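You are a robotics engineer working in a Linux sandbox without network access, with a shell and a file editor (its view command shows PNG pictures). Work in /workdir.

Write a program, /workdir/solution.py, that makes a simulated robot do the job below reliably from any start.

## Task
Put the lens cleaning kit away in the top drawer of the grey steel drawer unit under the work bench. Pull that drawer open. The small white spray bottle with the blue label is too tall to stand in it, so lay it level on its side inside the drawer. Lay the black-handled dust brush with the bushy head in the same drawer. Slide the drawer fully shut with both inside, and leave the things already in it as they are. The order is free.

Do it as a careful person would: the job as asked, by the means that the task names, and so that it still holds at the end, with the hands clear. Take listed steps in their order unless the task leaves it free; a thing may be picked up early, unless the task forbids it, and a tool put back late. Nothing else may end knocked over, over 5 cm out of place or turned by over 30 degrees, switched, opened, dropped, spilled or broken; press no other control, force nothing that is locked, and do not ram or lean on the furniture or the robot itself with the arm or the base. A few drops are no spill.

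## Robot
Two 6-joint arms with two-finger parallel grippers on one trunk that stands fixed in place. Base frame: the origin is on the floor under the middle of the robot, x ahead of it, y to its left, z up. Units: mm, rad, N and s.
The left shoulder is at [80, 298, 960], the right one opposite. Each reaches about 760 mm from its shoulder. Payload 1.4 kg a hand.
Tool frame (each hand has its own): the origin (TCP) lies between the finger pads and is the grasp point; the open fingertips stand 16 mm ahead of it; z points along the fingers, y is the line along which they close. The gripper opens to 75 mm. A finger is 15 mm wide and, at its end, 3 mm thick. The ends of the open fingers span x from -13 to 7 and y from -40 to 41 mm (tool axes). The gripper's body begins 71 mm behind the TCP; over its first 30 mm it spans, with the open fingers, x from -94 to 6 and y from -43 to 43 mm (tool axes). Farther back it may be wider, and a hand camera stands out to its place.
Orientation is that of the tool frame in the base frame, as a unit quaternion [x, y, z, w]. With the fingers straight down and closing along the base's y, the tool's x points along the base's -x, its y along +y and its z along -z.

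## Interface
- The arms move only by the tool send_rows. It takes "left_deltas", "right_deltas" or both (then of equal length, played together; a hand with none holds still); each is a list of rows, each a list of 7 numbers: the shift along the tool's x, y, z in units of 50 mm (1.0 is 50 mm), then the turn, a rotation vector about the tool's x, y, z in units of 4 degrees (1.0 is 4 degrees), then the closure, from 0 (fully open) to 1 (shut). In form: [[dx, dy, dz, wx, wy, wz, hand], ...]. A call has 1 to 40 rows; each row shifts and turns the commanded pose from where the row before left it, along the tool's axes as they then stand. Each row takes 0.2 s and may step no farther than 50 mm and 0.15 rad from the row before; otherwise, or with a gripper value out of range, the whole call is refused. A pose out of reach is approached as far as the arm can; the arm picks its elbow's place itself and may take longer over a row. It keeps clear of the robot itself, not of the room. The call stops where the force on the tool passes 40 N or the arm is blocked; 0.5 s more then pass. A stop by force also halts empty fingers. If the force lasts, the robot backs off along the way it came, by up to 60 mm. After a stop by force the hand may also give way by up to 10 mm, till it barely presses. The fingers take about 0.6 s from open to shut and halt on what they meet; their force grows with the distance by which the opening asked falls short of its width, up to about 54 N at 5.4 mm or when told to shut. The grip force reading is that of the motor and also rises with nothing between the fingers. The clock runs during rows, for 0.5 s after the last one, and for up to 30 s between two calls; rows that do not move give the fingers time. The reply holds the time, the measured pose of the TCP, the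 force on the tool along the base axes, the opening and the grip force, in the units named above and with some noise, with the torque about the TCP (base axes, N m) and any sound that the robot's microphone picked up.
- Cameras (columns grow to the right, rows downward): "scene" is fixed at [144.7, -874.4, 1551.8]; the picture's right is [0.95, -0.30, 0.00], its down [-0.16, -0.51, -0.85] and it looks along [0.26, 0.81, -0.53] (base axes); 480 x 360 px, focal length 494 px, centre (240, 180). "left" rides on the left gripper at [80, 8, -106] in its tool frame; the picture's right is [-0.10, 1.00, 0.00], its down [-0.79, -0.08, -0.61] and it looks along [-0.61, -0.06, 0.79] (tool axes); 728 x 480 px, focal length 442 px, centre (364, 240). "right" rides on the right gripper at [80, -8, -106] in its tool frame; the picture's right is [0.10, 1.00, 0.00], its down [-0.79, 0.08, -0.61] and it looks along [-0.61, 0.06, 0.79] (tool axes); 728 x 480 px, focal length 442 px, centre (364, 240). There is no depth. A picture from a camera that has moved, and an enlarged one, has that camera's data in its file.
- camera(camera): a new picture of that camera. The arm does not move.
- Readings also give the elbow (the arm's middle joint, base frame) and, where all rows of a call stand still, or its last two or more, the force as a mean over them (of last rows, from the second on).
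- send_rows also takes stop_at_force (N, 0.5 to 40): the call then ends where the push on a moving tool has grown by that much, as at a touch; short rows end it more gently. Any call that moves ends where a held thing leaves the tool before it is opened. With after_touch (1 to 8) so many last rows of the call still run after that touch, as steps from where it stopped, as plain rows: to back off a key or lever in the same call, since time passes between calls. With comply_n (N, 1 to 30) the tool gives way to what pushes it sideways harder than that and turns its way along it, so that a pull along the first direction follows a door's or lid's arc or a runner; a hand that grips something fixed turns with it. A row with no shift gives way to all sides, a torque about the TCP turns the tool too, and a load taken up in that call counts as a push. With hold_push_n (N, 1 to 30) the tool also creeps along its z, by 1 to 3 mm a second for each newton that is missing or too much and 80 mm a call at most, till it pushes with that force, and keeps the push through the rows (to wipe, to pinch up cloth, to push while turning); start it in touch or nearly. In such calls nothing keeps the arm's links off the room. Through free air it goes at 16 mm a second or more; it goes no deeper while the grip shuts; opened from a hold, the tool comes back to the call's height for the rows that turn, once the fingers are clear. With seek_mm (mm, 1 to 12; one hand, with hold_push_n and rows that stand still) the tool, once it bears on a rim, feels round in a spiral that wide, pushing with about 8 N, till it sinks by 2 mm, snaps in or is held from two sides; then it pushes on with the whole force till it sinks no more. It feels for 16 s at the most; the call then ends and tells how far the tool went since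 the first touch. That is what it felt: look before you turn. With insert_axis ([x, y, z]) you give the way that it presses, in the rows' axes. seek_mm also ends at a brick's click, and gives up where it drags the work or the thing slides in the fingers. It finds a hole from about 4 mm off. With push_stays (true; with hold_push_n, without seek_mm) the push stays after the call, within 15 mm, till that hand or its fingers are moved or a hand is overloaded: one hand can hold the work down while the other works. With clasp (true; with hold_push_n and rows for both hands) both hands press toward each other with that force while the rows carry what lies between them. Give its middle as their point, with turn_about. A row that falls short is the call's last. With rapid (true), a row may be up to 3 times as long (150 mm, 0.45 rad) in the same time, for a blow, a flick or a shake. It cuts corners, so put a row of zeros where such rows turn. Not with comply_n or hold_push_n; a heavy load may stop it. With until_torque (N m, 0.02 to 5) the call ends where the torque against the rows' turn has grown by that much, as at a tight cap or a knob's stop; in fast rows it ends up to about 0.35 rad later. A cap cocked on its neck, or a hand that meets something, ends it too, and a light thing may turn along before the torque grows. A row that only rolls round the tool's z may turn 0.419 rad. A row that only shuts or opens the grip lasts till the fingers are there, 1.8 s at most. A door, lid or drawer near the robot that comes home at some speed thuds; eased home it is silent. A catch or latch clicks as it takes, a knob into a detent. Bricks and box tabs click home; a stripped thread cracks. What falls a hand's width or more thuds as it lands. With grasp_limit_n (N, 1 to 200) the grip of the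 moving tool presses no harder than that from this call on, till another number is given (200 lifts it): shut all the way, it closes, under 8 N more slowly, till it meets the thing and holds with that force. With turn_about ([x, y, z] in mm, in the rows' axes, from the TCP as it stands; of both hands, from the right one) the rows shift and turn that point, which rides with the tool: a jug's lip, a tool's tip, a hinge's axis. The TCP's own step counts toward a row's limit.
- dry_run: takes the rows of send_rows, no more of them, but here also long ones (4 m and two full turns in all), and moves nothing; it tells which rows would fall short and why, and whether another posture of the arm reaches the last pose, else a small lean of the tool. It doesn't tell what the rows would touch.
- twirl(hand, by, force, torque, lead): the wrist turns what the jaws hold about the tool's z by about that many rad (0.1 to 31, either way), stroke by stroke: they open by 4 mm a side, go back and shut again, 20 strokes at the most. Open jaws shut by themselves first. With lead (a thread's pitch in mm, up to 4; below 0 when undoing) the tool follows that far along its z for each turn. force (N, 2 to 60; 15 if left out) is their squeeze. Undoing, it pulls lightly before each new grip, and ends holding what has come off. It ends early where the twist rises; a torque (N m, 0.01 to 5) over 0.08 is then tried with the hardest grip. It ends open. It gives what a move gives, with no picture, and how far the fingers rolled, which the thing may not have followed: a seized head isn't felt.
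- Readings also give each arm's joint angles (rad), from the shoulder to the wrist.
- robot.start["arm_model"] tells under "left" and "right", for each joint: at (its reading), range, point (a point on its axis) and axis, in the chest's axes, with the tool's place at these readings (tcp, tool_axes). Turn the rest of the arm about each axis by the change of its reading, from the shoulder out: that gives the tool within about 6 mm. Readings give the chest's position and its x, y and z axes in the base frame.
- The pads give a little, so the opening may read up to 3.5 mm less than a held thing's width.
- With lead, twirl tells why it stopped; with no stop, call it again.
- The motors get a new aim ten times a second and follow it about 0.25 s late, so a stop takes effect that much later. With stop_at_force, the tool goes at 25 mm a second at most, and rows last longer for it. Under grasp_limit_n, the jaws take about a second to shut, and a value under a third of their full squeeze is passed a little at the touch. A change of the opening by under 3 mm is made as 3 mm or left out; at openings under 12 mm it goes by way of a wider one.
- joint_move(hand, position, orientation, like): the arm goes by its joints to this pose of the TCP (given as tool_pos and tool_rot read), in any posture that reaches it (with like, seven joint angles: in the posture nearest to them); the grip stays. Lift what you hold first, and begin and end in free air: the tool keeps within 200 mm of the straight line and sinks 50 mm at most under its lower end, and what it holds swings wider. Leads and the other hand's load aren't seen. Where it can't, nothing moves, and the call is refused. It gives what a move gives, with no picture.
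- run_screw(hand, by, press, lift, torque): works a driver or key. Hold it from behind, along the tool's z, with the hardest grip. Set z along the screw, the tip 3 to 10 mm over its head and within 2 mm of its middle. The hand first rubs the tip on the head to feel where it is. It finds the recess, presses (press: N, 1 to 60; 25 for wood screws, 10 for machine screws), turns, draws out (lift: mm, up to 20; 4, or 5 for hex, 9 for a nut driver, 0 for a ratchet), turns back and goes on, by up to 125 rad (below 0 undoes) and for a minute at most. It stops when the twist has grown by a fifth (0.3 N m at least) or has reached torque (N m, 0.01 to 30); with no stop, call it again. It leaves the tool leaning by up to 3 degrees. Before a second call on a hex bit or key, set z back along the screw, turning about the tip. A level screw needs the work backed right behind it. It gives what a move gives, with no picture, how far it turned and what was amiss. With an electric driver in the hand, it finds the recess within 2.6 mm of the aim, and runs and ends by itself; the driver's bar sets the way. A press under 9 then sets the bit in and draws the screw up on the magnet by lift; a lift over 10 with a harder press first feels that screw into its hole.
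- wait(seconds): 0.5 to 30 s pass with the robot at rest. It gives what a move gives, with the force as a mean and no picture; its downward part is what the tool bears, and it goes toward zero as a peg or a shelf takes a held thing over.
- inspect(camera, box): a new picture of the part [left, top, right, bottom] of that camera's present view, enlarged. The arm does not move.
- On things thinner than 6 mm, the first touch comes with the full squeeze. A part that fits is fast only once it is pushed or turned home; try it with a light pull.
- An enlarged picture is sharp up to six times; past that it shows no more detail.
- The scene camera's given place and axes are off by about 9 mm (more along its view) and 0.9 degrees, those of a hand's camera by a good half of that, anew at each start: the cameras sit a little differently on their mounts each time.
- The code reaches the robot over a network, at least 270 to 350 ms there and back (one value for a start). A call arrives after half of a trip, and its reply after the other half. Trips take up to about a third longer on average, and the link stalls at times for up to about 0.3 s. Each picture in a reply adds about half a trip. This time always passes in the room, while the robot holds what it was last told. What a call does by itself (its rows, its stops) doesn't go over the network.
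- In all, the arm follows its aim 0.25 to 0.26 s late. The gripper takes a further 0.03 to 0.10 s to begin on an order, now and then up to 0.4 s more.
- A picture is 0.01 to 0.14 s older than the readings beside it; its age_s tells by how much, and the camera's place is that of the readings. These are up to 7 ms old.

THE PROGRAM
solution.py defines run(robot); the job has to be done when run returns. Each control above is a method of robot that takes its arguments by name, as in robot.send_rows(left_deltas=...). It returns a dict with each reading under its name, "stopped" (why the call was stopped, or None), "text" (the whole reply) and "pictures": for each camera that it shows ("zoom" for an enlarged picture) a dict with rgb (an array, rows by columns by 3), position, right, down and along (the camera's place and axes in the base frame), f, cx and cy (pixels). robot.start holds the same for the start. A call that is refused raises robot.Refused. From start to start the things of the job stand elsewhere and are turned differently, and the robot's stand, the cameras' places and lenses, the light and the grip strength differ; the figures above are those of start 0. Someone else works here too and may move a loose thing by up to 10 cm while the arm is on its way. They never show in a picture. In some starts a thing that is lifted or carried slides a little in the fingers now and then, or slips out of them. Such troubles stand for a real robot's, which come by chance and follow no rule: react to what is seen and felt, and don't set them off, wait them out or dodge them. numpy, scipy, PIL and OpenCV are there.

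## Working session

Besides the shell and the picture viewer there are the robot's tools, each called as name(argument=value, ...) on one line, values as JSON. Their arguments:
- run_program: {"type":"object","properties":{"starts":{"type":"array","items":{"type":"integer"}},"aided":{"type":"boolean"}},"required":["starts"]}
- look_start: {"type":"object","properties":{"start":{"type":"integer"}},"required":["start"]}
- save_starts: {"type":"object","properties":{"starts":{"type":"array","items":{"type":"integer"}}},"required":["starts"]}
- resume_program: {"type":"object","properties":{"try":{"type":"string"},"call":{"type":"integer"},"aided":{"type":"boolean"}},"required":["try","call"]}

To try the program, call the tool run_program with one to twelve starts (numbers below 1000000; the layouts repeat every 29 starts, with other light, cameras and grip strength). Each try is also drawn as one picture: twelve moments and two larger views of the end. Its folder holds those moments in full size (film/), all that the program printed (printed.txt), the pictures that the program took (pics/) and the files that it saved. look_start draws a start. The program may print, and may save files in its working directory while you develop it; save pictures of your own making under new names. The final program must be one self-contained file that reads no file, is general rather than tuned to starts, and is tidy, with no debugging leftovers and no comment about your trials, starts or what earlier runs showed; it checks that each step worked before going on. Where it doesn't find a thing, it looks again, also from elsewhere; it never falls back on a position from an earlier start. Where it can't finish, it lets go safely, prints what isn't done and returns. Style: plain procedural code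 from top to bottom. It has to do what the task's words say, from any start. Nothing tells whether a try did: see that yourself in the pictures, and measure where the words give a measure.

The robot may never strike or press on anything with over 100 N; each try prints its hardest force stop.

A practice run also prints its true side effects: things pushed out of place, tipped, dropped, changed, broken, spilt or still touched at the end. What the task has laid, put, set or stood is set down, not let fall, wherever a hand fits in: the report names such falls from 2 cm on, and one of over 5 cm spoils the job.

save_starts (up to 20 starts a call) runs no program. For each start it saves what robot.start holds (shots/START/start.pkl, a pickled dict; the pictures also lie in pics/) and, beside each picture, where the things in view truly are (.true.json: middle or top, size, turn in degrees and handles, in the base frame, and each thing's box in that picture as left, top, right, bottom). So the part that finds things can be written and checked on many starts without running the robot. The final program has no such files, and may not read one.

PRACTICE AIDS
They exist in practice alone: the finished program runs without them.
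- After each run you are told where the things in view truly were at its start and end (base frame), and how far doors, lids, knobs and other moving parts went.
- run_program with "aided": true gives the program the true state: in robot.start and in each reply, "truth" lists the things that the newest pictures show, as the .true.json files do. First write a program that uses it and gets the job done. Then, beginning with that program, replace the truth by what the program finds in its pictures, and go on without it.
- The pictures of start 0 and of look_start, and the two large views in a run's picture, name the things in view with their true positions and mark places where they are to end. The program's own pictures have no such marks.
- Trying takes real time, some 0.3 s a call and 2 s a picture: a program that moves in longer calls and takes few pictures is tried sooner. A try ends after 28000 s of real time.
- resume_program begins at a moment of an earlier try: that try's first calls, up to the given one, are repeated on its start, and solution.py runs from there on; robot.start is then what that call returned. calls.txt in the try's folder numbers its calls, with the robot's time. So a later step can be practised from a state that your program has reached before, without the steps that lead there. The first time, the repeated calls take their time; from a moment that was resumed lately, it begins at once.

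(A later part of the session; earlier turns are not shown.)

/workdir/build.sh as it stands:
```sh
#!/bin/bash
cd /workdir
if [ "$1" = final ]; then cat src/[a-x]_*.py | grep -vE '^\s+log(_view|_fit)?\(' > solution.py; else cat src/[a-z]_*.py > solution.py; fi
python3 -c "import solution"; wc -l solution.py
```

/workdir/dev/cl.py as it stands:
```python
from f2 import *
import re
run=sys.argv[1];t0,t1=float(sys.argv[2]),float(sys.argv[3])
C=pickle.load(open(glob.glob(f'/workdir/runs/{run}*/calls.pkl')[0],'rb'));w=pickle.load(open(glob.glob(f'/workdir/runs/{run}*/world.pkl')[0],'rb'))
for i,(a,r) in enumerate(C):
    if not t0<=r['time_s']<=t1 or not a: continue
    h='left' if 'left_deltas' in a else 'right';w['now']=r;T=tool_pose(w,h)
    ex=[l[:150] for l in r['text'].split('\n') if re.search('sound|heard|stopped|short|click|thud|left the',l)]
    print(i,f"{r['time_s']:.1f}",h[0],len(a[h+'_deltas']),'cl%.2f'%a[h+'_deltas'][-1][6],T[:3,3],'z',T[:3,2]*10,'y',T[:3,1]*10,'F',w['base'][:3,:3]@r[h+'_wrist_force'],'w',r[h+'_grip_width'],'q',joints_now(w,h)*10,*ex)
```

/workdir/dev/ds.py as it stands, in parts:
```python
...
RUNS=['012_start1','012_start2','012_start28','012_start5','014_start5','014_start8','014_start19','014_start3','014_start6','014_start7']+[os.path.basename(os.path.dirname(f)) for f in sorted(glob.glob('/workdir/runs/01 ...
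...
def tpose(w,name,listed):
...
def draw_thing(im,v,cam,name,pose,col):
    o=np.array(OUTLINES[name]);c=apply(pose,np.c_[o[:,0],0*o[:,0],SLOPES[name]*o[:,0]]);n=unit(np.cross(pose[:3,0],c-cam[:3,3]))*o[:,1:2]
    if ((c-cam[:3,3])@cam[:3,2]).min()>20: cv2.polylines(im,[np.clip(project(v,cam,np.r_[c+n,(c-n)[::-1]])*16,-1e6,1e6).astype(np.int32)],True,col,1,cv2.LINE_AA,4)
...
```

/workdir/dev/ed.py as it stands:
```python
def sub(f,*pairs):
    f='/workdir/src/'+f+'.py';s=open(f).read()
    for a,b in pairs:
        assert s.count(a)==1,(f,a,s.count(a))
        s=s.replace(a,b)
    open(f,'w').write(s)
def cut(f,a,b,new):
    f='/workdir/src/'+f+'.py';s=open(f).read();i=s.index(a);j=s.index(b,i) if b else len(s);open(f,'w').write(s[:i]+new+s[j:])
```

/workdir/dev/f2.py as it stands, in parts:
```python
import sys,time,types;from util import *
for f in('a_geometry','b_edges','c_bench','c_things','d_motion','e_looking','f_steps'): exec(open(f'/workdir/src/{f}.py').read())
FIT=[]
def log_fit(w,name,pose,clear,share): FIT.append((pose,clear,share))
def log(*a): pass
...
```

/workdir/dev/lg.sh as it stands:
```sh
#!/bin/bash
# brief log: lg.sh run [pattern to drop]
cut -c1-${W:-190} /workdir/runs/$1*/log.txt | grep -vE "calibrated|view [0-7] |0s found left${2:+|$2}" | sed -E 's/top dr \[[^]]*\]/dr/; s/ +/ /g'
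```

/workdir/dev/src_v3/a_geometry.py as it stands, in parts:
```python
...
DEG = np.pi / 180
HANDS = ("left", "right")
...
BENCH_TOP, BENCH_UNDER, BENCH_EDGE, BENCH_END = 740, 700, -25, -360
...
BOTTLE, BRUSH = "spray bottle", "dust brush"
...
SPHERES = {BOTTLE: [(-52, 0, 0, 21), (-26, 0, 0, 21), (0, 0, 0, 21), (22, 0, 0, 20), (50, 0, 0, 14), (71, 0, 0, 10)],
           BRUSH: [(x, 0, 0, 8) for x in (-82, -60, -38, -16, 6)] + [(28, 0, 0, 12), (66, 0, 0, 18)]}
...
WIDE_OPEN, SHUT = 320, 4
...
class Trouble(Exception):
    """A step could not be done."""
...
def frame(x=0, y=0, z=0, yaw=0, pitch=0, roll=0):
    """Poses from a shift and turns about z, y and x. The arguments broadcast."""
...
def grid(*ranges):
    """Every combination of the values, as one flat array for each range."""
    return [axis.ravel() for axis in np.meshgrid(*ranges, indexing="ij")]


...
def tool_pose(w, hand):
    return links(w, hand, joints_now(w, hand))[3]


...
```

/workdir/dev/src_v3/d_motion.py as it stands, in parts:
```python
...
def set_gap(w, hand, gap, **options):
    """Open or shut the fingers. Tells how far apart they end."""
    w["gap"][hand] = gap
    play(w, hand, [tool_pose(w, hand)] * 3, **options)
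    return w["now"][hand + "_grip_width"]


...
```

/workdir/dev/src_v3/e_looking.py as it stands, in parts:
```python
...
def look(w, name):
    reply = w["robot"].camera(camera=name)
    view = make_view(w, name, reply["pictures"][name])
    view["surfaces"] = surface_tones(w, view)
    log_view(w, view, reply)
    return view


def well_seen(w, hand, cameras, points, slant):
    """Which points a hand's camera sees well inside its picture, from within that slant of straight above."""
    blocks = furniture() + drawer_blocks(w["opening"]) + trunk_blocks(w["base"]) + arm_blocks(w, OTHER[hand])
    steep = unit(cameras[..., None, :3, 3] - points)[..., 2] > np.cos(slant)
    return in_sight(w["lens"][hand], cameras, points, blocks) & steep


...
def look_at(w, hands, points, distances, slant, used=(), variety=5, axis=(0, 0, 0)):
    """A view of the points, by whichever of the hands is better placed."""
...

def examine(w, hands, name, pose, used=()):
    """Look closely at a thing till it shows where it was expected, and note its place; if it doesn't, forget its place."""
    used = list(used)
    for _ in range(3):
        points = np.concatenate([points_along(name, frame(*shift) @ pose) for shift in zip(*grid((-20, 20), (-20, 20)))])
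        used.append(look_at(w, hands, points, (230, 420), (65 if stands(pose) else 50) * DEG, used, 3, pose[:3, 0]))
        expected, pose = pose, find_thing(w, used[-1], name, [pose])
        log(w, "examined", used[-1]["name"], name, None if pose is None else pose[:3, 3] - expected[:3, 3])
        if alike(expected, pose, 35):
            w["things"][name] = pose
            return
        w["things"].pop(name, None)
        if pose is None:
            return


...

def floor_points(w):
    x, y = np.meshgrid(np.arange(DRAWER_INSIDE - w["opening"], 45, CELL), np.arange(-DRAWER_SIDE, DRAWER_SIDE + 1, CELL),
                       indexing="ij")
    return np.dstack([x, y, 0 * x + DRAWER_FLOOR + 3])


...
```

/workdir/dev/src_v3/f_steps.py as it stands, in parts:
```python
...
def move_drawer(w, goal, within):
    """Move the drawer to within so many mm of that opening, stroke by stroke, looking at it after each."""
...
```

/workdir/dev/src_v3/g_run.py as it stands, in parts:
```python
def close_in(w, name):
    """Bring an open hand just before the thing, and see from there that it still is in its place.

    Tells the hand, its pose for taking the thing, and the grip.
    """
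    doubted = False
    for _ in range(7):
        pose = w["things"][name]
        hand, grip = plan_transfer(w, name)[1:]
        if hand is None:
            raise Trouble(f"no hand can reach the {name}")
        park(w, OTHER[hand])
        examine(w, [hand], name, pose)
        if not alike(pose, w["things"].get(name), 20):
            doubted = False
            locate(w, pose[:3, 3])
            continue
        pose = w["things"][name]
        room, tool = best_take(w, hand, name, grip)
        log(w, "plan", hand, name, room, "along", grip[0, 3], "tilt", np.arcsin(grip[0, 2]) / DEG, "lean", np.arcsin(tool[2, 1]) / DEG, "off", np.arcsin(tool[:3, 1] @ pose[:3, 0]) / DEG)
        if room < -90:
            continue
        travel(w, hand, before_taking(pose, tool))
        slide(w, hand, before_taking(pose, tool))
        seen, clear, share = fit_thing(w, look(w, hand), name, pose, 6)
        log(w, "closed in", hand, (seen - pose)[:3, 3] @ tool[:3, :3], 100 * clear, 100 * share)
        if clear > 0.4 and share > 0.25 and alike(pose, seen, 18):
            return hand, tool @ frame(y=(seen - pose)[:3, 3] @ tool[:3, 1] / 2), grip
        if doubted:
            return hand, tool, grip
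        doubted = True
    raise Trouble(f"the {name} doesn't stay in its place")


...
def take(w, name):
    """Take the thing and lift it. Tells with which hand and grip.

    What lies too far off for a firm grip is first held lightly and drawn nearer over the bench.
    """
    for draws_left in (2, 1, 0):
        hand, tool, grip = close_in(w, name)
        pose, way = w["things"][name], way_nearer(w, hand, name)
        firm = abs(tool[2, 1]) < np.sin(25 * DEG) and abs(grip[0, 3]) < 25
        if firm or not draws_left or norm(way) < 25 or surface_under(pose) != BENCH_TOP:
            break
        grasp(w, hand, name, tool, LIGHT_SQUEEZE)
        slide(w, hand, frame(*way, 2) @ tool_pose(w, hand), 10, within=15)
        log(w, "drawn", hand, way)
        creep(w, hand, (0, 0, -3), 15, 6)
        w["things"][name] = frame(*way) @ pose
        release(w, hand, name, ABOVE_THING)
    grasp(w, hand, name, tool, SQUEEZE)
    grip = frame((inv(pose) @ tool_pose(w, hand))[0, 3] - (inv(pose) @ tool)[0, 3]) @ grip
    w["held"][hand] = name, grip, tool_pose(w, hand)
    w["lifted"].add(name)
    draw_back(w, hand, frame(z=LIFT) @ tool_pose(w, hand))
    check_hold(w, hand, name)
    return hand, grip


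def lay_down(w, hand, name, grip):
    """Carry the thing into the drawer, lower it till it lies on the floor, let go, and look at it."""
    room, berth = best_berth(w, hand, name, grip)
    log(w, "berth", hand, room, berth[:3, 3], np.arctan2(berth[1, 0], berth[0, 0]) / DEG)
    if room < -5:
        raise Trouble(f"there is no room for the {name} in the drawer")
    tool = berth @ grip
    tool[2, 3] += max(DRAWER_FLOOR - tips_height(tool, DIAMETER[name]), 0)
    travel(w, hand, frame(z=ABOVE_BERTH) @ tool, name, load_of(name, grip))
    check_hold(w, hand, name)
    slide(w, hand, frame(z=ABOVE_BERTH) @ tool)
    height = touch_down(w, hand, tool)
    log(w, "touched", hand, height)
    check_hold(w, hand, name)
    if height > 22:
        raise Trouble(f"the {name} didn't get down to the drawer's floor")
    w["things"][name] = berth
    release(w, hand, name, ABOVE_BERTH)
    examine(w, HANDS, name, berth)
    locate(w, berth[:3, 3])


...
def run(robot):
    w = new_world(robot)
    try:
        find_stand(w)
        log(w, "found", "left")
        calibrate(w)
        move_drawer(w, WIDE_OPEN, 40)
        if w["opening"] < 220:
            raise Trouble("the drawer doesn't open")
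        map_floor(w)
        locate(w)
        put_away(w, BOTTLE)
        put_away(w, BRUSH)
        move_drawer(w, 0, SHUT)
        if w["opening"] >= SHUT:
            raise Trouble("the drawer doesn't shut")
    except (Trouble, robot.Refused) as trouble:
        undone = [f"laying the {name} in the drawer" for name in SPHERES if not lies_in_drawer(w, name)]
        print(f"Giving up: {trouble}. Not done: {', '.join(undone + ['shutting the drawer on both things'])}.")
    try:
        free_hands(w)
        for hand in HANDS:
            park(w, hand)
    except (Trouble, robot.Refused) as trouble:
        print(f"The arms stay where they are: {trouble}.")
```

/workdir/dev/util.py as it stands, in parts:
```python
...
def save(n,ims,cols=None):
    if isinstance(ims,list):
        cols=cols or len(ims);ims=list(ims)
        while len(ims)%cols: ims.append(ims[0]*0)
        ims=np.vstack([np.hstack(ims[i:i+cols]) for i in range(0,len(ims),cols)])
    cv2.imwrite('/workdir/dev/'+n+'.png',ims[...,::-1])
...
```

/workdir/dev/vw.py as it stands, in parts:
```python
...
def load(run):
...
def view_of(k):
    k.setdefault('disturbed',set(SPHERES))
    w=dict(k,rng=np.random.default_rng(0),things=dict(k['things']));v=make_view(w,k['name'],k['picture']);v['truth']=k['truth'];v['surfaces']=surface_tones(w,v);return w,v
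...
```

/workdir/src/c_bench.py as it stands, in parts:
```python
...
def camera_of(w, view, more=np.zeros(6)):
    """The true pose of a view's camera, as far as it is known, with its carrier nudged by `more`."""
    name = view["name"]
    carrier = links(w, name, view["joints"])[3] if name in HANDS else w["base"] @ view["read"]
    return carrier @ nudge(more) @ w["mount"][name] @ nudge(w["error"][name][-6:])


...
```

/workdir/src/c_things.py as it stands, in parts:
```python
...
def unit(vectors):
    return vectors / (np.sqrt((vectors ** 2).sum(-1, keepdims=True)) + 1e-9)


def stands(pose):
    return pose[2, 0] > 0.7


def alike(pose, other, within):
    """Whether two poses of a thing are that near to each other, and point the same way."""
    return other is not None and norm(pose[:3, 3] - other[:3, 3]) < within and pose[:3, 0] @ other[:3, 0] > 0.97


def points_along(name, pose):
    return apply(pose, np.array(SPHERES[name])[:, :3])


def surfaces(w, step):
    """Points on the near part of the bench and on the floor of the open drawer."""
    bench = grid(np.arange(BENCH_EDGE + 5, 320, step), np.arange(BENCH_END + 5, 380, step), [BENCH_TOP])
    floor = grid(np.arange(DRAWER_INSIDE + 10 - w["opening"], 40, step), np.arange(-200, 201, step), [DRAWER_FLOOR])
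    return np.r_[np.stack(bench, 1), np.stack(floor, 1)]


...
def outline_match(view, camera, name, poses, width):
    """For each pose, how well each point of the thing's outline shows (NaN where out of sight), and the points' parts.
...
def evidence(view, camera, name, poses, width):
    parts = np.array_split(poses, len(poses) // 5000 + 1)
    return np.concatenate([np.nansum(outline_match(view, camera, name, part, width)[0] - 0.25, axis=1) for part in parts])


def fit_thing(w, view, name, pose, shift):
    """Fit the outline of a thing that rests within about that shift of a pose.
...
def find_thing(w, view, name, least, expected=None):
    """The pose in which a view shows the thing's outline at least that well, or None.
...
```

```bash
cd /workdir/dev && ./lg.sh 015_start5 "view|fit" | cut -c1-150 | awk 'NR>2' | head -150
```

```text
 stand error [-0.7 -1.8] -0.2 error [-0.2 0.1 0.6 3.1 1.1 -1.7 16.2 -0.2 -2.4] [ 0.4 -0.5 -0.2 -0.9 -0.7 -0.4 -7.5 0.9 -3.1]
95s stroke right 10 [ -2. 0. 595.] [-190.2 0. 595. ] F [ 2.5 -0.8 3.5] w 74.9
120s gripped right [2.1 1.4 2.5] F [0.2 0.4 0.2] w 9.9
125s moved right [10.6 2.1 1. ] F [4.7 2.1 0.3] w 9.9
127s eased right 189.2 F [-1. -1.8 0.4] w 9.9
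144s front right 190 115.5 expected 189.2 F [-1.6 -4.7 0.7] w 74.9
144s stroke left 22 [-147. 0. 629.] [-277. 0. 629.] F [0.3 2.3 0.5] w 74.9
179s gripped left [ 0.9 -0.8 -0. ] F [-1.2 1.7 3.3] w 16.8
183s moved left [10.9 -0.6 0.7] F [ 5.2 -1.6 2.4] w 16.8
185s eased left 320.4 F [-1.1 2.2 -0.1] w 16.8
199s front left 312 140.6 expected 320.4 F [0.4 0.6 1. ] w 74.9
214s floor left 2 98.8 148.0 F [ 4.8 -1.8 0.3] w 74.9
234s examined left spray bottle [ 4. 1.6 -1.2] F [ 1.6 -0.5 0.3] w 74.9
244s examined right dust brush [-3.4 11.7 3.7] F [ 1.5 -1.1 0.9] w 74.9
244s survey left 0.1 ['spray bottle', 'dust brush'] F [ 3.9 -0.5 0.7] w 74.9
258s examined left spray bottle [ 10.3 -15.1 -6.9] F [-4.8 -0.6 0.2] w 74.9
258s plan left spray bottle 5.3 along 0.0 tilt -20.0 lean -0.0 off 0.0 F [-4.8 -0.6 0.2] w 74.9
267s closed in left [ 3.2 -9.4 -5.7] 17.279871 76.5 F [ 0.8 -0.3 2.1] w 74.9
278s examined left spray bottle [-10.4 13.9 9.1] F [-0. 1.1 -2.3] w 74.9
278s plan left spray bottle 14.7 along 0.0 tilt -20.0 lean 0.0 off 0.0 F [-0. 1.1 -2.3] w 74.9
287s closed in left [-2.8 6.5 3.5] 16.310287 79.4 F [-0.2 0.9 1. ] w 74.9
299s gripped left [ 0.8 -0.5 -0.1] F [-2.9 1.8 2.2] w 38.6
303s berth left 31.0 [-153. 50. 563.] -90.0 F [ 2. -1.8 -6.1] w 38.6
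333s creep left 2.5 0.5 F [-5.1 8.3 3.7] w 38.3
335s creep left 5.2 0.8 F [-3.3 4.3 2.7] w 38.3
336s creep left 8.1 0.9 F [-3. 5. 2.4] w 38.3
337s creep left 11.6 0.4 F [-2.9 5.1 2. ] w 38.3
338s creep left 14.5 0.5 F [-4. 5.2 3.9] w 38.3
340s creep left 14.5 3.5 F [ 2.6 -1.6 -1.9] w 38.3
341s creep left 14.9 6.1 F [-2.8 5.3 5.6] w 38.3
342s creep left 15.5 8.5 F [-5.8 8.8 9.2] w 38.3
342s touched left -5.8 F [-5.8 8.8 9.2] w 38.3
358s examined left spray bottle [-14.7 -1.8 -0.5] F [-1.1 2.8 1. ] w 74.9
380s examined right dust brush [0.9 0.2 0.3] F [ 0. -0.6 0.4] w 74.9
380s plan right dust brush -13.5 along 4.2 tilt -45.0 lean -35.0 off -17.9 F [ 0. -0.6 0.4] w 74.9
391s closed in right [-4.1 -0.7 4. ] 49.409992 82.4 F [-10.6 -0.7 1.2] w 74.9
401s creep right 2.0 1.0 F [ 3.1 -0.2 -0.3] w 53.8
402s creep right 2.4 3.6 F [-1.8 -0.9 1.7] w 53.8
403s creep right 7.5 1.5 F [-3.5 -0.6 1.4] w 53.8
405s creep right 7.7 4.3 F [-9.2 -1.4 3.4] w 53.8
406s creep right 6.3 8.7 F [-1.7 -0.9 2.7] w 53.8
406s touched right 4.8 F [-1.7 -0.9 2.7] w 53.8
410s gripped right [6.3 0.3 6.4] F [-5. -1.1 2.2] w 13.9
424s drawn right [-97.7 -21.3] F [ 5.9 0.9 -2.9] w 13.5
425s creep right -0.2 3.2 F [ 3.1 0.9 -1.5] w 13.5
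426s creep right -1.6 7.6 F [ 2.1 0.6 -0.5] w 13.5
440s examined right dust brush [13.8 2.1 -2. ] F [-6.3 -6.2 0.1] w 74.9
446s examined right dust brush [-1.7 -1. -1. ] F [ 0.4 -0.7 -0.6] w 74.9
452s examined right dust brush [-1. -1.1 0.9] F [-1.2 -3.2 -3.2] w 74.9
452s plan right dust brush 25.3 along 3.5 tilt -36.0 lean -14.0 off -0.0 F [-1.2 -3.2 -3.2] w 74.9
460s closed in right [-6.2 -1.5 9.8] 48.280388 82.4 F [-2.6 0.4 1.9] w 74.9
471s creep right 2.7 0.3 F [ 1.5 -0.2 1.5] w 54.1
472s creep right 6.4 -0.4 F [-2. -0.5 1.4] w 54.1
473s creep right 7.1 1.9 F [-2.3 -1.1 2.9] w 54.1
474s creep right 7.4 4.6 F [-7.7 -0.6 4.9] w 54.1
476s creep right 7.3 7.7 F [-4.4 -0.4 3.7] w 54.1
476s touched right 0.8 F [-4.4 -0.4 3.7] w 54.1
480s gripped right [3. 1.6 0.8] F [-5.9 -0.7 3.8] w 13.2
484s berth right 16.2 [-93. -10. 553.] -90.0 F [-4.7 0.1 -1.4] w 13.2
516s creep right 1.7 1.3 F [-3.5 -1.3 2.6] w 13.2
517s creep right 3.9 2.1 F [-3.3 -1.5 4.1] w 13.2
518s creep right 4.4 4.6 F [-3.1 -1.2 3.4] w 13.2
520s creep right 5.1 6.9 F [-3.6 -1.6 4.3] w 13.2
521s creep right 5.9 9.1 F [-2.6 -2.1 4.6] w 13.2
521s touched right 1.0 F [-2.6 -2.1 4.6] w 13.2
539s examined right dust brush [ 9.9 10.6 -1.7] F [ 4.2 3.8 -3.9] w 74.9
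539s stroke left 22 [-269. 0. 629.] [-113. 0. 629.] F [ 0.7 -1.3 -0.5] w 74.9
570s gripped left [-2.2 -0.2 -0.6] F [-1.7 2.1 1.9] w 16.8
574s moved left [-5.9 -1. -0.7] F [-7.7 5. 2.1] w 16.8
576s eased left 155.8 F [ 7.7 -7.6 -3.9] w 16.8
588s front left 170 66.4 expected 155.8 F [ 1.7 -2.2 -1.4] w 74.9
592s front left 154 120.9 expected 155.8 F [ 5.3 -3.3 0.6] w 74.9
592s stroke left 10 [-156. 0. 595.] [ -2. 0. 595.] F [ 5.3 -3.3 0.6] w 74.9
610s gripped left [-1. -1. -1.9] F [-1.5 0.6 4.2] w 9.6
614s moved left [-31.6 0.3 0.7] F [-4.7 2. 4.1] w 9.2
615s creep left 1.9 0.1 F [-5.7 3.6 5.6] w 9.2
616s creep left 5.1 -1.1 F [-6.5 4.2 6.5] w 9.2
617s creep left 7.1 -1.1 F [-6.4 4.4 6. ] w 9.2
618s creep left 9.2 -1.2 F [-6.1 4.5 5.6] w 9.2
620s creep left 12.2 -2.2 F [-5.1 4.3 5. ] w 9.2
621s creep left 13.2 -1.2 F [-6.2 4.2 5.2] w 9.2
622s creep left 16.4 -2.4 F [-5. 4.3 4.9] w 9.2
624s creep left 17.3 -1.3 F [-4.5 3.8 5.5] w 9.2
625s creep left 21.3 -3.3 F [-3.1 3. 5. ] w 9.2
626s creep left 28.9 -8.9 F [1.6 1.2 2. ] w 9.2
627s creep left 32.6 -10.6 F [1.8 2.2 2. ] w 9.2
629s creep left 33.5 -9.5 F [1. 3.6 2.6] w 9.2
630s creep left 34.2 -8.2 F [-2.5 4.7 6.2] w 9.2
631s creep left 34.8 -6.8 F [-5.9 6.9 9.4] w 9.2
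632s creep left 35.4 -5.4 F [-5.2 5.5 4.7] w 9.2
634s creep left 35.9 -3.9 F [-7.9 6. 10.1] w 9.2
635s eased left 0 F [-0.3 1.2 0.7] w 9.2
652s label left 1 84.64759 F [ 3.2 -2.1 -4. ] w 74.9
```

```bash
cd /workdir/dev && grep -nE "gripped|TROUBLE|closed in" ../runs/015_start14/log.txt | cut -c1-200; cat ../runs/015_start14/printed.txt; cat > d5.py <<'E'
from ds import *
for run in RUNS[10:]:
  for i,k in enumerate(load(run)):
    if k['caller'][-1]!='close_in': continue
    w,v=view_of(k);cam=camera_of(w,v)
    name=min(w['things'],key=lambda n:norm(w['things'][n][:3,3]-tool_pose(w,k['name'])[:3,3]))
    pose=w['things'][name];T=tpose(w,name,k['truth']);tool=tool_pose(w,k['name'])
    p,c,s=fit_thing(w,v,name,pose,6)
    others=[fit_thing(w,v,name,frame(50*np.cos(a),50*np.sin(a))@pose,6) for a in np.arange(0,6.2,.785)]
    print(run,i,name[:5],round(c,2),round(s,2),'seen-pose',(p-pose)[:3,3]@tool[:3,:3],'true-pose',(T-pose)[:3,3]@tool[:3,:3] if T is not None else '',[int(100*o[1]) for o in others if o[2]>.25])
E
OMP_NUM_THREADS=1 python3 d5.py
```

```text
22:88s gripped right [ 1.4 -0.   1.3] F [-2.2 -0.5  2.9] w 9.8
29:151s gripped left [-2.6  0.2 -1.2] F [0.1 3.7 1.8] w 19.9
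35:179s gripped left [-3.  -0.5 -1.5] F [-1.3 -2.8  0.6] w 19.9
97:378s closed in right [ 0.4 -2.8  0.8] 25.052488 73.5 F [-1.6 -0.   2.4] w 74.8
103:392s closed in right [ 1.8 -2.2 -8.9] 16.836697 76.5 F [-2.3 -0.3  2.5] w 74.8
104:404s gripped right [ 0.7 -0.8  2.1] F [ 1.5 -0.3 -0.3] w 45.8
105:404s TROUBLE left the spray bottle isn't between the fingers F [-0.3 -0.9 -1.6] w 74.8
132:487s closed in right [-2.3  1.5 11.2] 11.276038 76.5 F [1.2 0.4 3.7] w 74.8
138:502s closed in right [-0.8  8.4 -1.8] 12.6847925 76.5 F [-5.4 -1.6  2.1] w 74.8
139:514s gripped right [0.7 0.1 0.6] F [-4.7  0.   1.9] w 37.5
157:599s closed in left [11.3  1.4 -1.9] 1.8716614 67.6 F [ 0.5 -1.7  0. ] w 74.8
172:632s closed in left [-0.7  3.6  2.4] 72.50225 73.5 F [ 0.7 -0.7  0.8] w 74.8
179:651s gripped left [-0.1 -0.1 -1.2] F [-3.9  4.7  3.1] w 13.0
194:753s gripped right [ 0.3 -0.9 -1.4] F [-0.6  1.   0.8] w 9.8
Putting the spray bottle away: the spray bottle isn't between the fingers.
015_start10 17 spray 0.7 0.79 seen-pose [ 3.2 -0.7 -8.1] true-pose [ 1.4 -3.  -4.7] [43, 61, 9, 39, 61, 66, 22, 47]
015_start10 19 spray 0.79 0.79 seen-pose [  4.7   0.2 -13.1] true-pose [  5.2   1.1 -10.9] [45, 35, 32, 45, 62, 48, 17, 24]
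015_start10 22 dust  0.88 0.74 seen-pose [-1.2  3.3 -0.6] true-pose [ 4.5  0.9 -2.9] [93, 93, 21, 93, 61, 13, 15, 94]
015_start11 18 spray 0.46 0.79 seen-pose [ 1.9 -0.  -2.2] true-pose [ 3.5  0.3 -8. ] [38, 41, 38, 57, 46, 18, 42, 48]
015_start11 20 spray 0.44 0.79 seen-pose [ 0.4  2.1 -0.3] true-pose [ 3.6  3.  -7. ] [42, 51, 18, 7, 36, 46, 46, 24]
015_start11 23 dust  0.65 0.74 seen-pose [-4.5  4.3  4. ] true-pose [-0.5 10.2 -4.2] [77, 40, 11, 51, 9, 0, 12, 7]
015_start11 25 dust  0.53 0.79 seen-pose [-3.1 -2.   5. ] true-pose [-1.3  6.2  1.2] [65, 9, 0, 52, 48, 48, 12, 8]
015_start12 16 spray 0.6 0.76 seen-pose [-0.8  2.1  1.5] true-pose [ 0.5  2.  -0.3] [48, 20, 14, 33, 33, 39, 29, 63]
015_start12 18 spray 0.83 0.79 seen-pose [ 1.7  0.7 -6.2] true-pose [ 0.7 -1.8 -4. ] [62, 21, 35, 42, 21, 22, 27, 31]
015_start12 21 dust  0.95 0.74 seen-pose [-1.   0.   0.7] true-pose [-8.   2.9 -2. ] [21, 94, 94, 95, 19, 96, 82, 68]
015_start14 30 spray 0.71 0.74 seen-pose [ 2.9 -3.  -7.1] true-pose [ 2.8 -3.7 -3. ] [47, 27, 21, 38, 60, 31, 31, 32]
015_start14 32 spray 0.51 0.79 seen-pose [-5.4 -1.3  7.9] true-pose [  5.7  -3.5 -19.2] [48, 24, 35, 35, 33, 26, 32, 41]
015_start14 41 spray 0.65 0.74 seen-pose [ 2.1  1.3 -5.1] true-pose [ 2.2 -2.  -3. ] [40, 44, 35, 36, 37, 51, 71, 37]
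015_start14 43 spray 0.6 0.74 seen-pose [  8.    5.6 -19. ] true-pose [  4.7   4.4 -10.9] [45, 46, 35, 55, 53, 36, 68, 28]
015_start14 46 dust  0.0 0.68 seen-pose [11.3  1.1 -2.1] true-pose [38.3 49.7  3.7] [36, 92, 0, 0, 0, 0, 0, 2]
015_start14 51 dust  0.88 0.74 seen-pose [ 1.2  3.7 -0.2] true-pose [ 4.2 -0.6 -1.4] [29, 9, 69, 81, 89, 88, 88, 88]
015_start5 16 spray 0.51 0.79 seen-pose [ -0.5 -11.8   1.1] true-pose [  0.   -2.6 -26.1] [33, 31, 25, 43, 34, 14, 30, 32]
015_start5 18 spray 0.76 0.76 seen-pose [-0.2  6.5 -0.4] true-pose [ 1.   6.9 -2.1] [55, 58, 31, 78, 38, 33, 22, 23]
015_start5 21 dust  0.86 0.82 seen-pose [-4.7 -0.6  6.2] true-pose [0.2 0.7 1.5] [0, 90, 91, 8, 7, 45, 77, 11]
015_start5 25 dust  0.77 0.82 seen-pose [-3.9 -2.2  4.4] true-pose [-1.7 -2.5  1.3] [0, 87, 91, 2, 0, 75, 74, 0]
```

```bash
cd /workdir/dev && export OMP_NUM_THREADS=1 && cat > d6.py <<'E'
from ds import *
ims=[]
for a in sys.argv[1:]:
    run,ix=a.split(':')
    for i in eval('['+ix+']'):
        k=load(run)[i];w,v=view_of(k);cam=camera_of(w,v);name=BOTTLE;T=tpose(w,name,k['truth'])
        p,c,s=fit_thing(w,v,name,T,7);fin=2.2*norm(p[:3,3]-cam[:3,3])/v['f']
        print(run,i,round(c,2),round(s,2),(inv(T)@p)[:3,3],''.join('-' if np.isnan(x) else str(int(x*9.99)) for x in outline_match(v,cam,name,p[None],fin)[0][0]),'d',norm(p[:3,3]-cam[:3,3]).round(),'slant',np.degrees(np.arccos(unit(cam[:3,3]-p[:3,3])[2])).round())
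        im=big(k['picture'],1,.8);draw_thing(im,v,cam,name,p,(0,255,0));draw_thing(im,v,cam,name,T,(255,0,0));ims+=[cv2.resize(im,None,fx=.7,fy=.7,interpolation=cv2.INTER_AREA)]
save('a',ims,3)
E
python3 d6.py 015_start5:15,16,18 015_start11:17,18,20 015_start14:31,32,43
```

```text
015_start5 15 0.98 1.0 [-0.  -0.3  0.4] 7999999983799999999999999999999999 d 298.0 slant 48.0
015_start5 16 0.58 0.82 [-0.3 -9.9  0.8] --745777206060-0683479905969---000 d 187.0 slant 96.0
015_start5 18 0.73 0.79 [ 0.8  0.1 -3.2] --499999909999--999999007687---006 d 202.0 slant 93.0
015_start11 17 1.0 1.0 [ 0.  -3.6 -4.1] 9999999999999999999999999999999999 d 316.0 slant 51.0
015_start11 18 0.52 0.79 [0.5 0.3 0.4] --995999306645--000950040002---009 d 183.0 slant 83.0
015_start11 20 0.72 0.79 [ 1.7  0.3 -4.1] --999975999900--999999221588---288 d 189.0 slant 83.0
015_start14 31 0.99 1.0 [ 0.1  3.9 -4.1] 9999999995999999999999999999999949 d 299.0 slant 51.0
015_start14 32 0.69 0.74 [1.3 1.1 0.8] --099697401936---55999808866---600 d 174.0 slant 82.0
015_start14 43 0.6 0.74 [0.4 1.2 8.5] ---98799609944---07799100000---367 d 175.0 slant 87.0
```

View /workdir/dev/a.png

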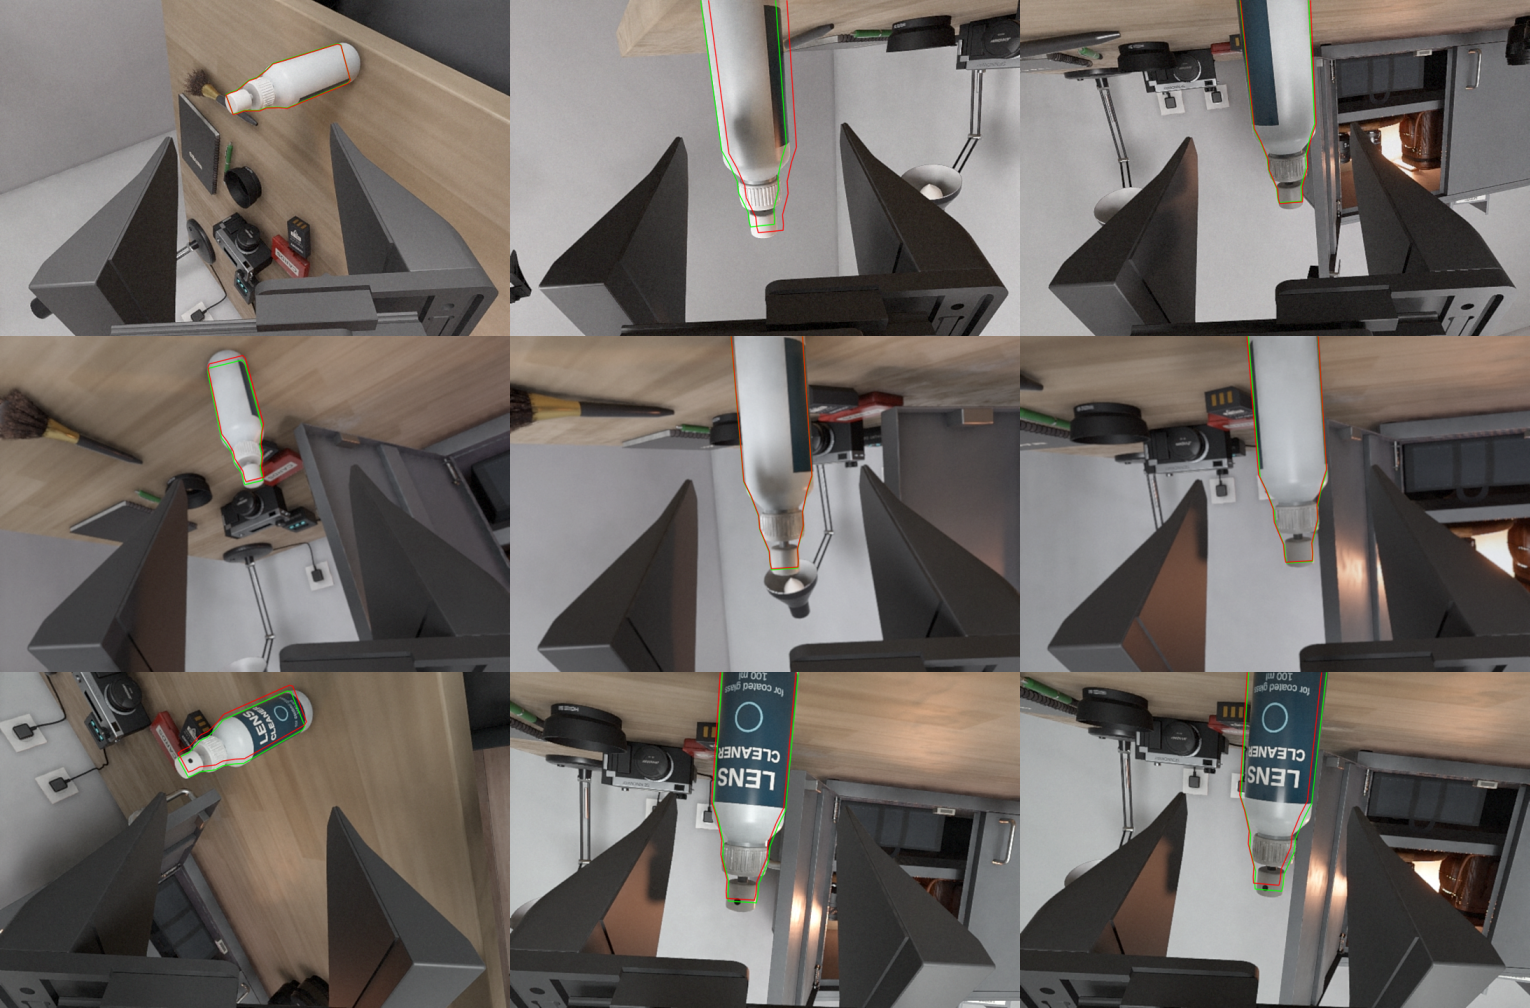

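```bash
cd /workdir/dev && export OMP_NUM_THREADS=1 && cat > d5.py <<'E'
from ds import *
def still_there(w, view, name, pose):
    around = frame(*grid(np.arange(-110, 111, 4), np.arange(-110, 111, 4))) @ pose
    rival = around[evidence(view, camera_of(w, view), name, around, 3).argmax()]
    (seen, clear, share), other = (fit_thing(w, view, name, guess, 4) for guess in (pose, rival))
    outdone = (other[1]-.25) * other[2] > (clear-.25) * share + 0.08 and not alike(pose, other[0], 22)
    return int(clear > 0.35 and share > 0.25 and alike(pose, seen, 20) and not outdone), int(clear*100)
def job(a):
    run,i=a;k=load(run)[i]
    w,v=view_of(k);cam=camera_of(w,v);rng=np.random.default_rng(i)
    name=min(w['things'],key=lambda n:norm(w['things'][n][:3,3]-tool_pose(w,k['name'])[:3,3]))
    T=tpose(w,name,k['truth'])
    if T is None: return ''
    a=[still_there(w,v,name,frame(*rng.normal(size=2)*4)@T) for _ in range(6)]
    b=[still_there(w,v,name,frame(yaw=t)[:3,:3].dot([r,0,0]).tolist().__class__ and frame(r*np.cos(t),r*np.sin(t))@T)[0] for r in(30,50,90) for t in np.arange(0,6.2,.785)]
    return f'{run} {i} {name[:5]} '+''.join(str(x[0]) for x in a)+f' {[x[1] for x in a]} moved '+''.join(map(str,b))
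if __name__=='__main__':
    from multiprocessing import Pool
    for x in Pool(2).map(job,[(run,i) for run in (sys.argv[1:] or RUNS[10:]) for i,k in enumerate(load(run)) if k['caller'][-1]=='close_in']): print(x)
E
time python3 d5.py; python3 cl.py 015_start14 398 410
```

```text
015_start10 17 spray 111111 [62, 69, 60, 72, 62, 59] moved 100100010000000000000000
015_start10 19 spray 111111 [57, 71, 72, 74, 75, 56] moved 000000000000000000000000
015_start10 22 dust  111111 [81, 80, 86, 82, 85, 85] moved 000000000000000000000000
015_start11 18 spray 011111 [40, 48, 64, 44, 64, 57] moved 000100000001000100000001
015_start11 20 spray 110111 [65, 76, 33, 71, 67, 55] moved 100111001000000010000000
015_start11 23 dust  111111 [71, 61, 67, 69, 68, 68] moved 000000000000000000000000
015_start11 25 dust  111111 [52, 52, 54, 53, 59, 52] moved 100000010000000000000000
015_start12 16 spray 111111 [60, 60, 48, 47, 60, 60] moved 100000011000000000000000
015_start12 18 spray 111111 [82, 81, 82, 79, 82, 83] moved 000000000000000000000000
015_start12 21 dust  111111 [91, 91, 91, 91, 92, 91] moved 000000110000000000000000
015_start14 30 spray 111111 [69, 66, 67, 66, 66, 67] moved 010010000000000000000000
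015_start14 32 spray 111111 [63, 63, 66, 65, 65, 64] moved 110000001000000000000000
015_start14 41 spray 111111 [52, 65, 64, 65, 56, 64] moved 100010001100100010001000
015_start14 43 spray 111111 [43, 58, 58, 46, 45, 56] moved 100110001000000000000001
015_start14 46 dust  111111 [71, 80, 82, 96, 94, 94] moved 000000000000000000000000
015_start14 51 dust  111111 [88, 88, 88, 88, 88, 88] moved 000000000000000000000000
015_start5 16 spray 111001 [53, 64, 59, 51, 43, 58] moved 000000100000001000000000
015_start5 18 spray 111111 [78, 74, 73, 77, 68, 76] moved 011000000100000000000000
015_start5 21 dust  111111 [87, 87, 86, 84, 87, 87] moved 010000000000000000000000
015_start5 25 dust  111111 [79, 75, 77, 80, 81, 80] moved 000000000000000000000000
88 398.7 r 2 cl0.00 [106.  112.3 810.8] z [ 8.5  0.8 -5.3] y [-0.9 10.   0. ] F [-10.1  -0.1   1.6] w 74.8 q [ 8.6 11.4 10.6 -0.2 -0.4  0.9]
89 399.9 r 2 cl0.00 [114.7 111.9 804.2] z [ 8.4  0.8 -5.3] y [-0.9 10.   0. ] F [-15.1  -0.7   2.5] w 74.8 q [ 8.6 12.   9.7  0.1 -0.3  0.8]
90 401.2 r 2 cl0.00 [123.2 112.9 800. ] z [ 8.4  0.8 -5.3] y [-0.9 10.   0. ] F [-9.1 -0.6  1.2] w 74.8 q [ 8.6 12.5  8.8  0.5 -0.3  0.9]
91 403.8 r 3 cl1.00 [124.4 112.  800.9] z [ 8.5  0.7 -5.3] y [-0.9 10.  -0. ] F [ 1.5 -0.3 -0.3] w 45.8 q [ 8.6 12.6  8.7  0.5 -0.4  0.8]
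92 406.5 r 3 cl0.00 [124.3 112.7 800.9] z [ 8.5  0.8 -5.3] y [-0.9 10.  -0. ] F [ 0.1 -0.2 -0.2] w 74.8 q [ 8.6 12.6  8.7  0.5 -0.4  0.9]
93 407.9 r 3 cl0.00 [105.  110.6 801.1] z [ 8.4  0.7 -5.4] y [-0.9 10.  -0. ] F [ 8.6  0.9 -2.8] w 74.8 q [ 8.6 11.6 10.5 -0.2 -0.4  0.8]
94 409.5 r 3 cl0.00 [ 90.2 108.4 821.4] z [ 8.4  0.8 -5.3] y [-0.9 10.   0. ] F [12.5  1.5 -3.8] w 74.8 q [ 8.6 10.5 12.  -0.7 -0.3  0.8]
real	0m52.268s
user	1m30.412s
sys	0m3.896s
```

```bash
cd /workdir/dev && python3 -c "
import pickle
C=pickle.load(open('../runs/015_start14/calls.pkl','rb'))
for i in (91,): print({k:v for k,v in C[i][0].items()}); print(C[i][1]['text'])
for i,(a,r) in enumerate(C):
    if a.get('grasp_limit_n'): print(i,r['time_s']-C[i-1][1]['time_s'],a['grasp_limit_n'],r['left_grip_width'],r['left_gripper_force'],r['right_grip_width'],r['right_gripper_force'])
"; ./lg.sh 015_start14 "view|fit|creep" | cut -c1-130 | sed -n 3,22p
```

```text
{'right_deltas': [[0.0, 2.842170943040401e-15, 7.105427357601002e-15, 1.9924803146697697e-15, 1.5599670385638035e-15, -1.5207143824632327e-16, 1.0], [0.0, 0.0, 5.684341886080802e-16, 4.496323765813341e-16, 1.3593908198705497e-15, 1.1013284660319452e-15, 1.0], [-2.2737367544323206e-15, 0.0, 1.1368683772161603e-15, -6.968561195079172e-16, 4.5074153848780445e-16, 6.44131182947195e-17, 1.0]], 'grasp_limit_n': 30}
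time_s: 403.8
left_tool_pos: [309.0, 554.9, 1336.6]
left_tool_rot: [-0.277, 0.668, 0.269, 0.636]
left_wrist_force: [0.4, -0.9, -1.6]
left_mean force: [0.71, -0.94, -2.36]
left_wrist_torque: [-0.02, 0.04, 0.03]
left_grip_width: 74.8
left_gripper_force: 0.1
left_joint angles: [-0.798, -0.3, 0.0, 1.318, 0.602, 1.569, -0.007]
left_elbow: [19.0, 257.8, 1212.0]
right_tool_pos: [509.1, 215.4, 790.5]
right_tool_rot: [-0.326, 0.823, 0.196, 0.421]
right_wrist_force: [1.3, 0.8, -0.3]
right_mean force: [-4.78, -5.39, 1.73]
right_wrist_torque: [-0.07, 0.03, -0.01]
right_grip_width: 45.8
right_gripper_force: 26.8
right_joint angles: [0.857, 1.257, 0.0, 0.871, 0.049, 1.607, 0.084]
right_elbow: [237.2, -94.8, 1042.0]
right joints allow a turn about the tool's z of: [1.92, -2.094]
chest position: [-0.1, 0.1, 960.0]
chest axes: [[1.0, 0.0, 0.0], [0.0, 1.0, 0.0], [0.0, 0.0, 1.0]]
19 1.7000000000000028 200 75.0 0.0 9.8 54.4
36 1.9000000000000057 200 19.9 54.0 74.8 0.0
50 1.9000000000000057 200 19.9 53.6 74.8 0.1
91 2.6000000000000227 30 74.8 0.1 45.8 26.8
118 2.999999999999943 30 74.8 0.0 37.5 26.9
171 2.5 30 18.4 0.0 75.0 0.1
172 1.599999999999909 30 13.0 31.1 75.0 0.1
212 1.7000000000000455 200 75.0 0.0 9.8 54.0
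 stand error [-1.4 -0.5] -0.3 error [ 0.9 0. -0.1 3.6 -2.6 -1.3 12.5 4.7 -5.3] [-0.1 -0.7 0.6 -2.8 0.2 -3.8 -9.7 1.6 -1.6]
69s stroke right 10 [ -2. 0. 595.] [-284.4 0. 595. ] F [ 0.1 -2.3 -1.5] w 75.0
88s gripped right [ 1.4 -0. 1.3] F [-2.2 -0.5 2.9] w 9.8
95s moved right [ 5.4 -1.9 -1.1] F [4.9 1.8 0.3] w 9.8
97s eased right 283.0 F [0.2 1.1 0.1] w 9.8
103s detour right F [-0.3 1. 0.5] w 39.8
123s front right 279 137.5 expected 283.0 F [-4.9 0.2 -0.4] w 74.8
123s stroke left 22 [-236. 0. 629.] [-249.7 0. 629. ] F [-0.6 -1. -1.8] w 75.0
151s gripped left [-2.6 0.2 -1.2] F [0.1 3.7 1.8] w 19.9
152s moved left [ 9.7 -0.7 0.2] F [ 2. -2. 2.] w 19.6
154s eased left 285.6 F [-1.5 -5.8 -0.4] w 19.8
165s front left 280 121.9 expected 285.6 F [-2.2 -5.9 0. ] w 74.8
165s stroke left 22 [-237. 0. 629.] [-250.3 0. 629. ] F [-2.2 -5.9 0. ] w 74.8
179s gripped left [-3. -0.5 -1.5] F [-1.3 -2.8 0.6] w 19.9
180s moved left [ 9.8 0.7 -0.1] F [4.6 8. 4.2] w 19.6
182s eased left 287.0 F [-0.7 -4.6 -1.3] w 19.8
193s front left 282 114.8 expected 287.0 F [ 0.1 -3.7 -0.7] w 74.8
207s floor right 2 97.6 132.0 F [ 1. -1.7 3.3] w 74.8
222s examined right spray bottle [-5.5 6.6 -2.4] F [-4.3 1. -0.8] w 74.8
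229s examined right dust brush [-2.6 5. -0.5] F [-4.2 -1.5 0.2] w 74.8
```

```bash
cd /workdir/dev && export OMP_NUM_THREADS=1 && cat > e.py <<'E'
exec(open('ed.py').read())
cut('e_looking','def examine(','def floor_points','''def examine(w, hands, name, pose, used):
    """Look closely at a thing till it shows where it was expected, and note its place; if it doesn't, forget its place."""
    for _ in range(3):
        points = np.concatenate([points_along(name, frame(*shift) @ pose) for shift in zip(*grid((-20, 20), (-20, 20)))])
        used.append(look_at(w, hands, points, (230, 420), (60 if stands(pose) else 50) * DEG, used, 3, pose[:3, 0]))
        expected, pose = pose, find_thing(w, used[-1], name, 0.55, pose)
        log(w, "examined", used[-1]["name"], name, None if pose is None else pose[:3, 3] - expected[:3, 3])
        if alike(expected, pose, 35):
            w["things"][name] = pose
            return
        w["things"].pop(name, None)
        if pose is None:
            return


def locate(w, near=None):
    """Look around till the places of both things are known: first over the bench or near a point, then everywhere."""
    spots, used = surfaces(w, 35) + (0, 0, 25), []
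    spots = spots[spots[:, 0] < 260]
    on_bench = spots[:, 2] > BENCH_TOP
    unseen = on_bench if near is None else norm(spots[:, :2] - near[:2], axis=1) < 190
    while len(w["things"]) < len(SPHERES):
        missing = [name for name in SPHERES if name not in w["things"]]
        if len(used) == 12:
            raise Trouble(f"the {missing[0]} can't be found")
        if len(used) == 6:
            w["disturbed"].update(missing)
        possible = on_bench | bool(w["disturbed"] & set(missing))
        unseen = unseen & possible if (unseen & possible).sum() > 12 and len(used) % 4 < 3 else possible
        view = look_at(w, HANDS, spots[unseen], (300, 520), 55 * DEG, used, axis=(0, 0, 0.6 * (BOTTLE in missing)))
        used.append(view)
        unseen &= ~well_seen(w, view["name"], camera_of(w, view), spots, 55 * DEG)
        for name in missing:
            pose = find_thing(w, view, name, max(0.74 - 0.03 * len(used), 0.58))
            if pose is not None:
                examine(w, HANDS, name, pose, [view])
        log(w, "survey", view["name"], unseen.mean(), list(w["things"]))


''')
s=open('/workdir/src/c_things.py').read()
s+='''

def still_there(w, view, name, pose):
    """The thing's pose in a view from close by, if it shows at about that pose and no better around it; or None."""
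    around = frame(*grid(np.arange(-110, 111, 4), np.arange(-110, 111, 4))) @ pose
    rival = around[evidence(view, camera_of(w, view), name, around, 3).argmax()]
    seen, clear, share = fit_thing(w, view, name, pose, 4)
    rival, rival_clear, rival_share = fit_thing(w, view, name, rival, 4)
    outdone = (rival_clear - 0.25) * rival_share > (clear - 0.25) * share + 0.08 and not alike(pose, rival, 22)
    log_fit(w, name, seen, clear, share)
    log_fit(w, name, rival, rival_clear, rival_share)
    return seen if clear > 0.35 and share > 0.25 and alike(pose, seen, 18) and not outdone else None
'''
open('/workdir/src/c_things.py','w').write(s)
sub('g_run',('    doubted = False\n    for _ in range(7):','    doubted, used = False, []\n    for _ in range(7):'),
('examine(w, [hand], name, pose)','examine(w, [hand], name, pose, used)'),
('examine(w, HANDS, name, berth)','examine(w, HANDS, name, berth, [])'),
('''        seen, clear, share = fit_thing(w, look(w, hand), name, pose, 6)
        log(w, "closed in", hand, (seen - pose)[:3, 3] @ tool[:3, :3], 100 * clear, 100 * share)
        if clear > 0.4 and share > 0.25 and alike(pose, seen, 18):
''','''        seen = still_there(w, look(w, hand), name, pose)
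        log(w, "closed in", hand, None if seen is None else (seen - pose)[:3, 3] @ tool[:3, :3])
        if seen is not None:
'''),
('''    w["lifted"].add(name)
''',''),
('''    w["gap"][hand] = gap
    if stands(pose):''','''    w["gap"][hand] = gap
    w["disturbed"].add(name)
    if stands(pose):'''),
('move_drawer(w, WIDE_OPEN, 40)','move_drawer(w, WIDE_OPEN, 50)'))
E
python3 e.py; cd .. && ./build.sh; cd dev; time python3 f2.py 'range(29)' | cut -d'|' -f1,4
```

```text
1635 solution.py
0 l10>320  | l10>0  2s
1 r10>169 l22>320  | l22>151 l10>0  2s
2 r10>320  | r10>0  2s
3 l10>320  | l10>0  2s
4 l10>169 l22>320  | l22>151 l10>0  2s
5 l10>188 l22>320  | l22>151 l10>0  2s
6 l10>207 l22>320  | l22>151 l10>0  2s
7 r10>320  | r10>0  2s
8 r10>320  | r10>0  2s
9 r10>320  | r10>0  2s
10 r10>320  | r10>0  2s
11 l10>207 l22>320  | l22>151 l10>0  2s
12 l10>320  | l10>0  2s
13 l10>320  | l10>0  2s
14 r10>282 l22>301  | r10>0  2s
15 l10>320  | l10>0  2s
16 l10>320  | l10>0  2s
17 r10>169 l22>320  | l22>151 r10>0  2s
18 l10>320  | l10>0  2s
19 r10>320  | r10>0  2s
20 r10>320  | r10>0  2s
21 r10>320  | r10>0  2s
22 l10>207 l22>320  | l22>151 l10>0  2s
23 l10>320  | l10>0  2s
24 r10>320  | r10>0  2s
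25 l10>169 l22>320  | l22>151 l10>0  2s
26 r10>151 l22>320  | l22>151 r10>0  2s
27 l10>320  | l10>0  2s
28 l10>320  | l10>0  2s
real	0m30.380s
user	0m53.844s
sys	0m0.439s
```

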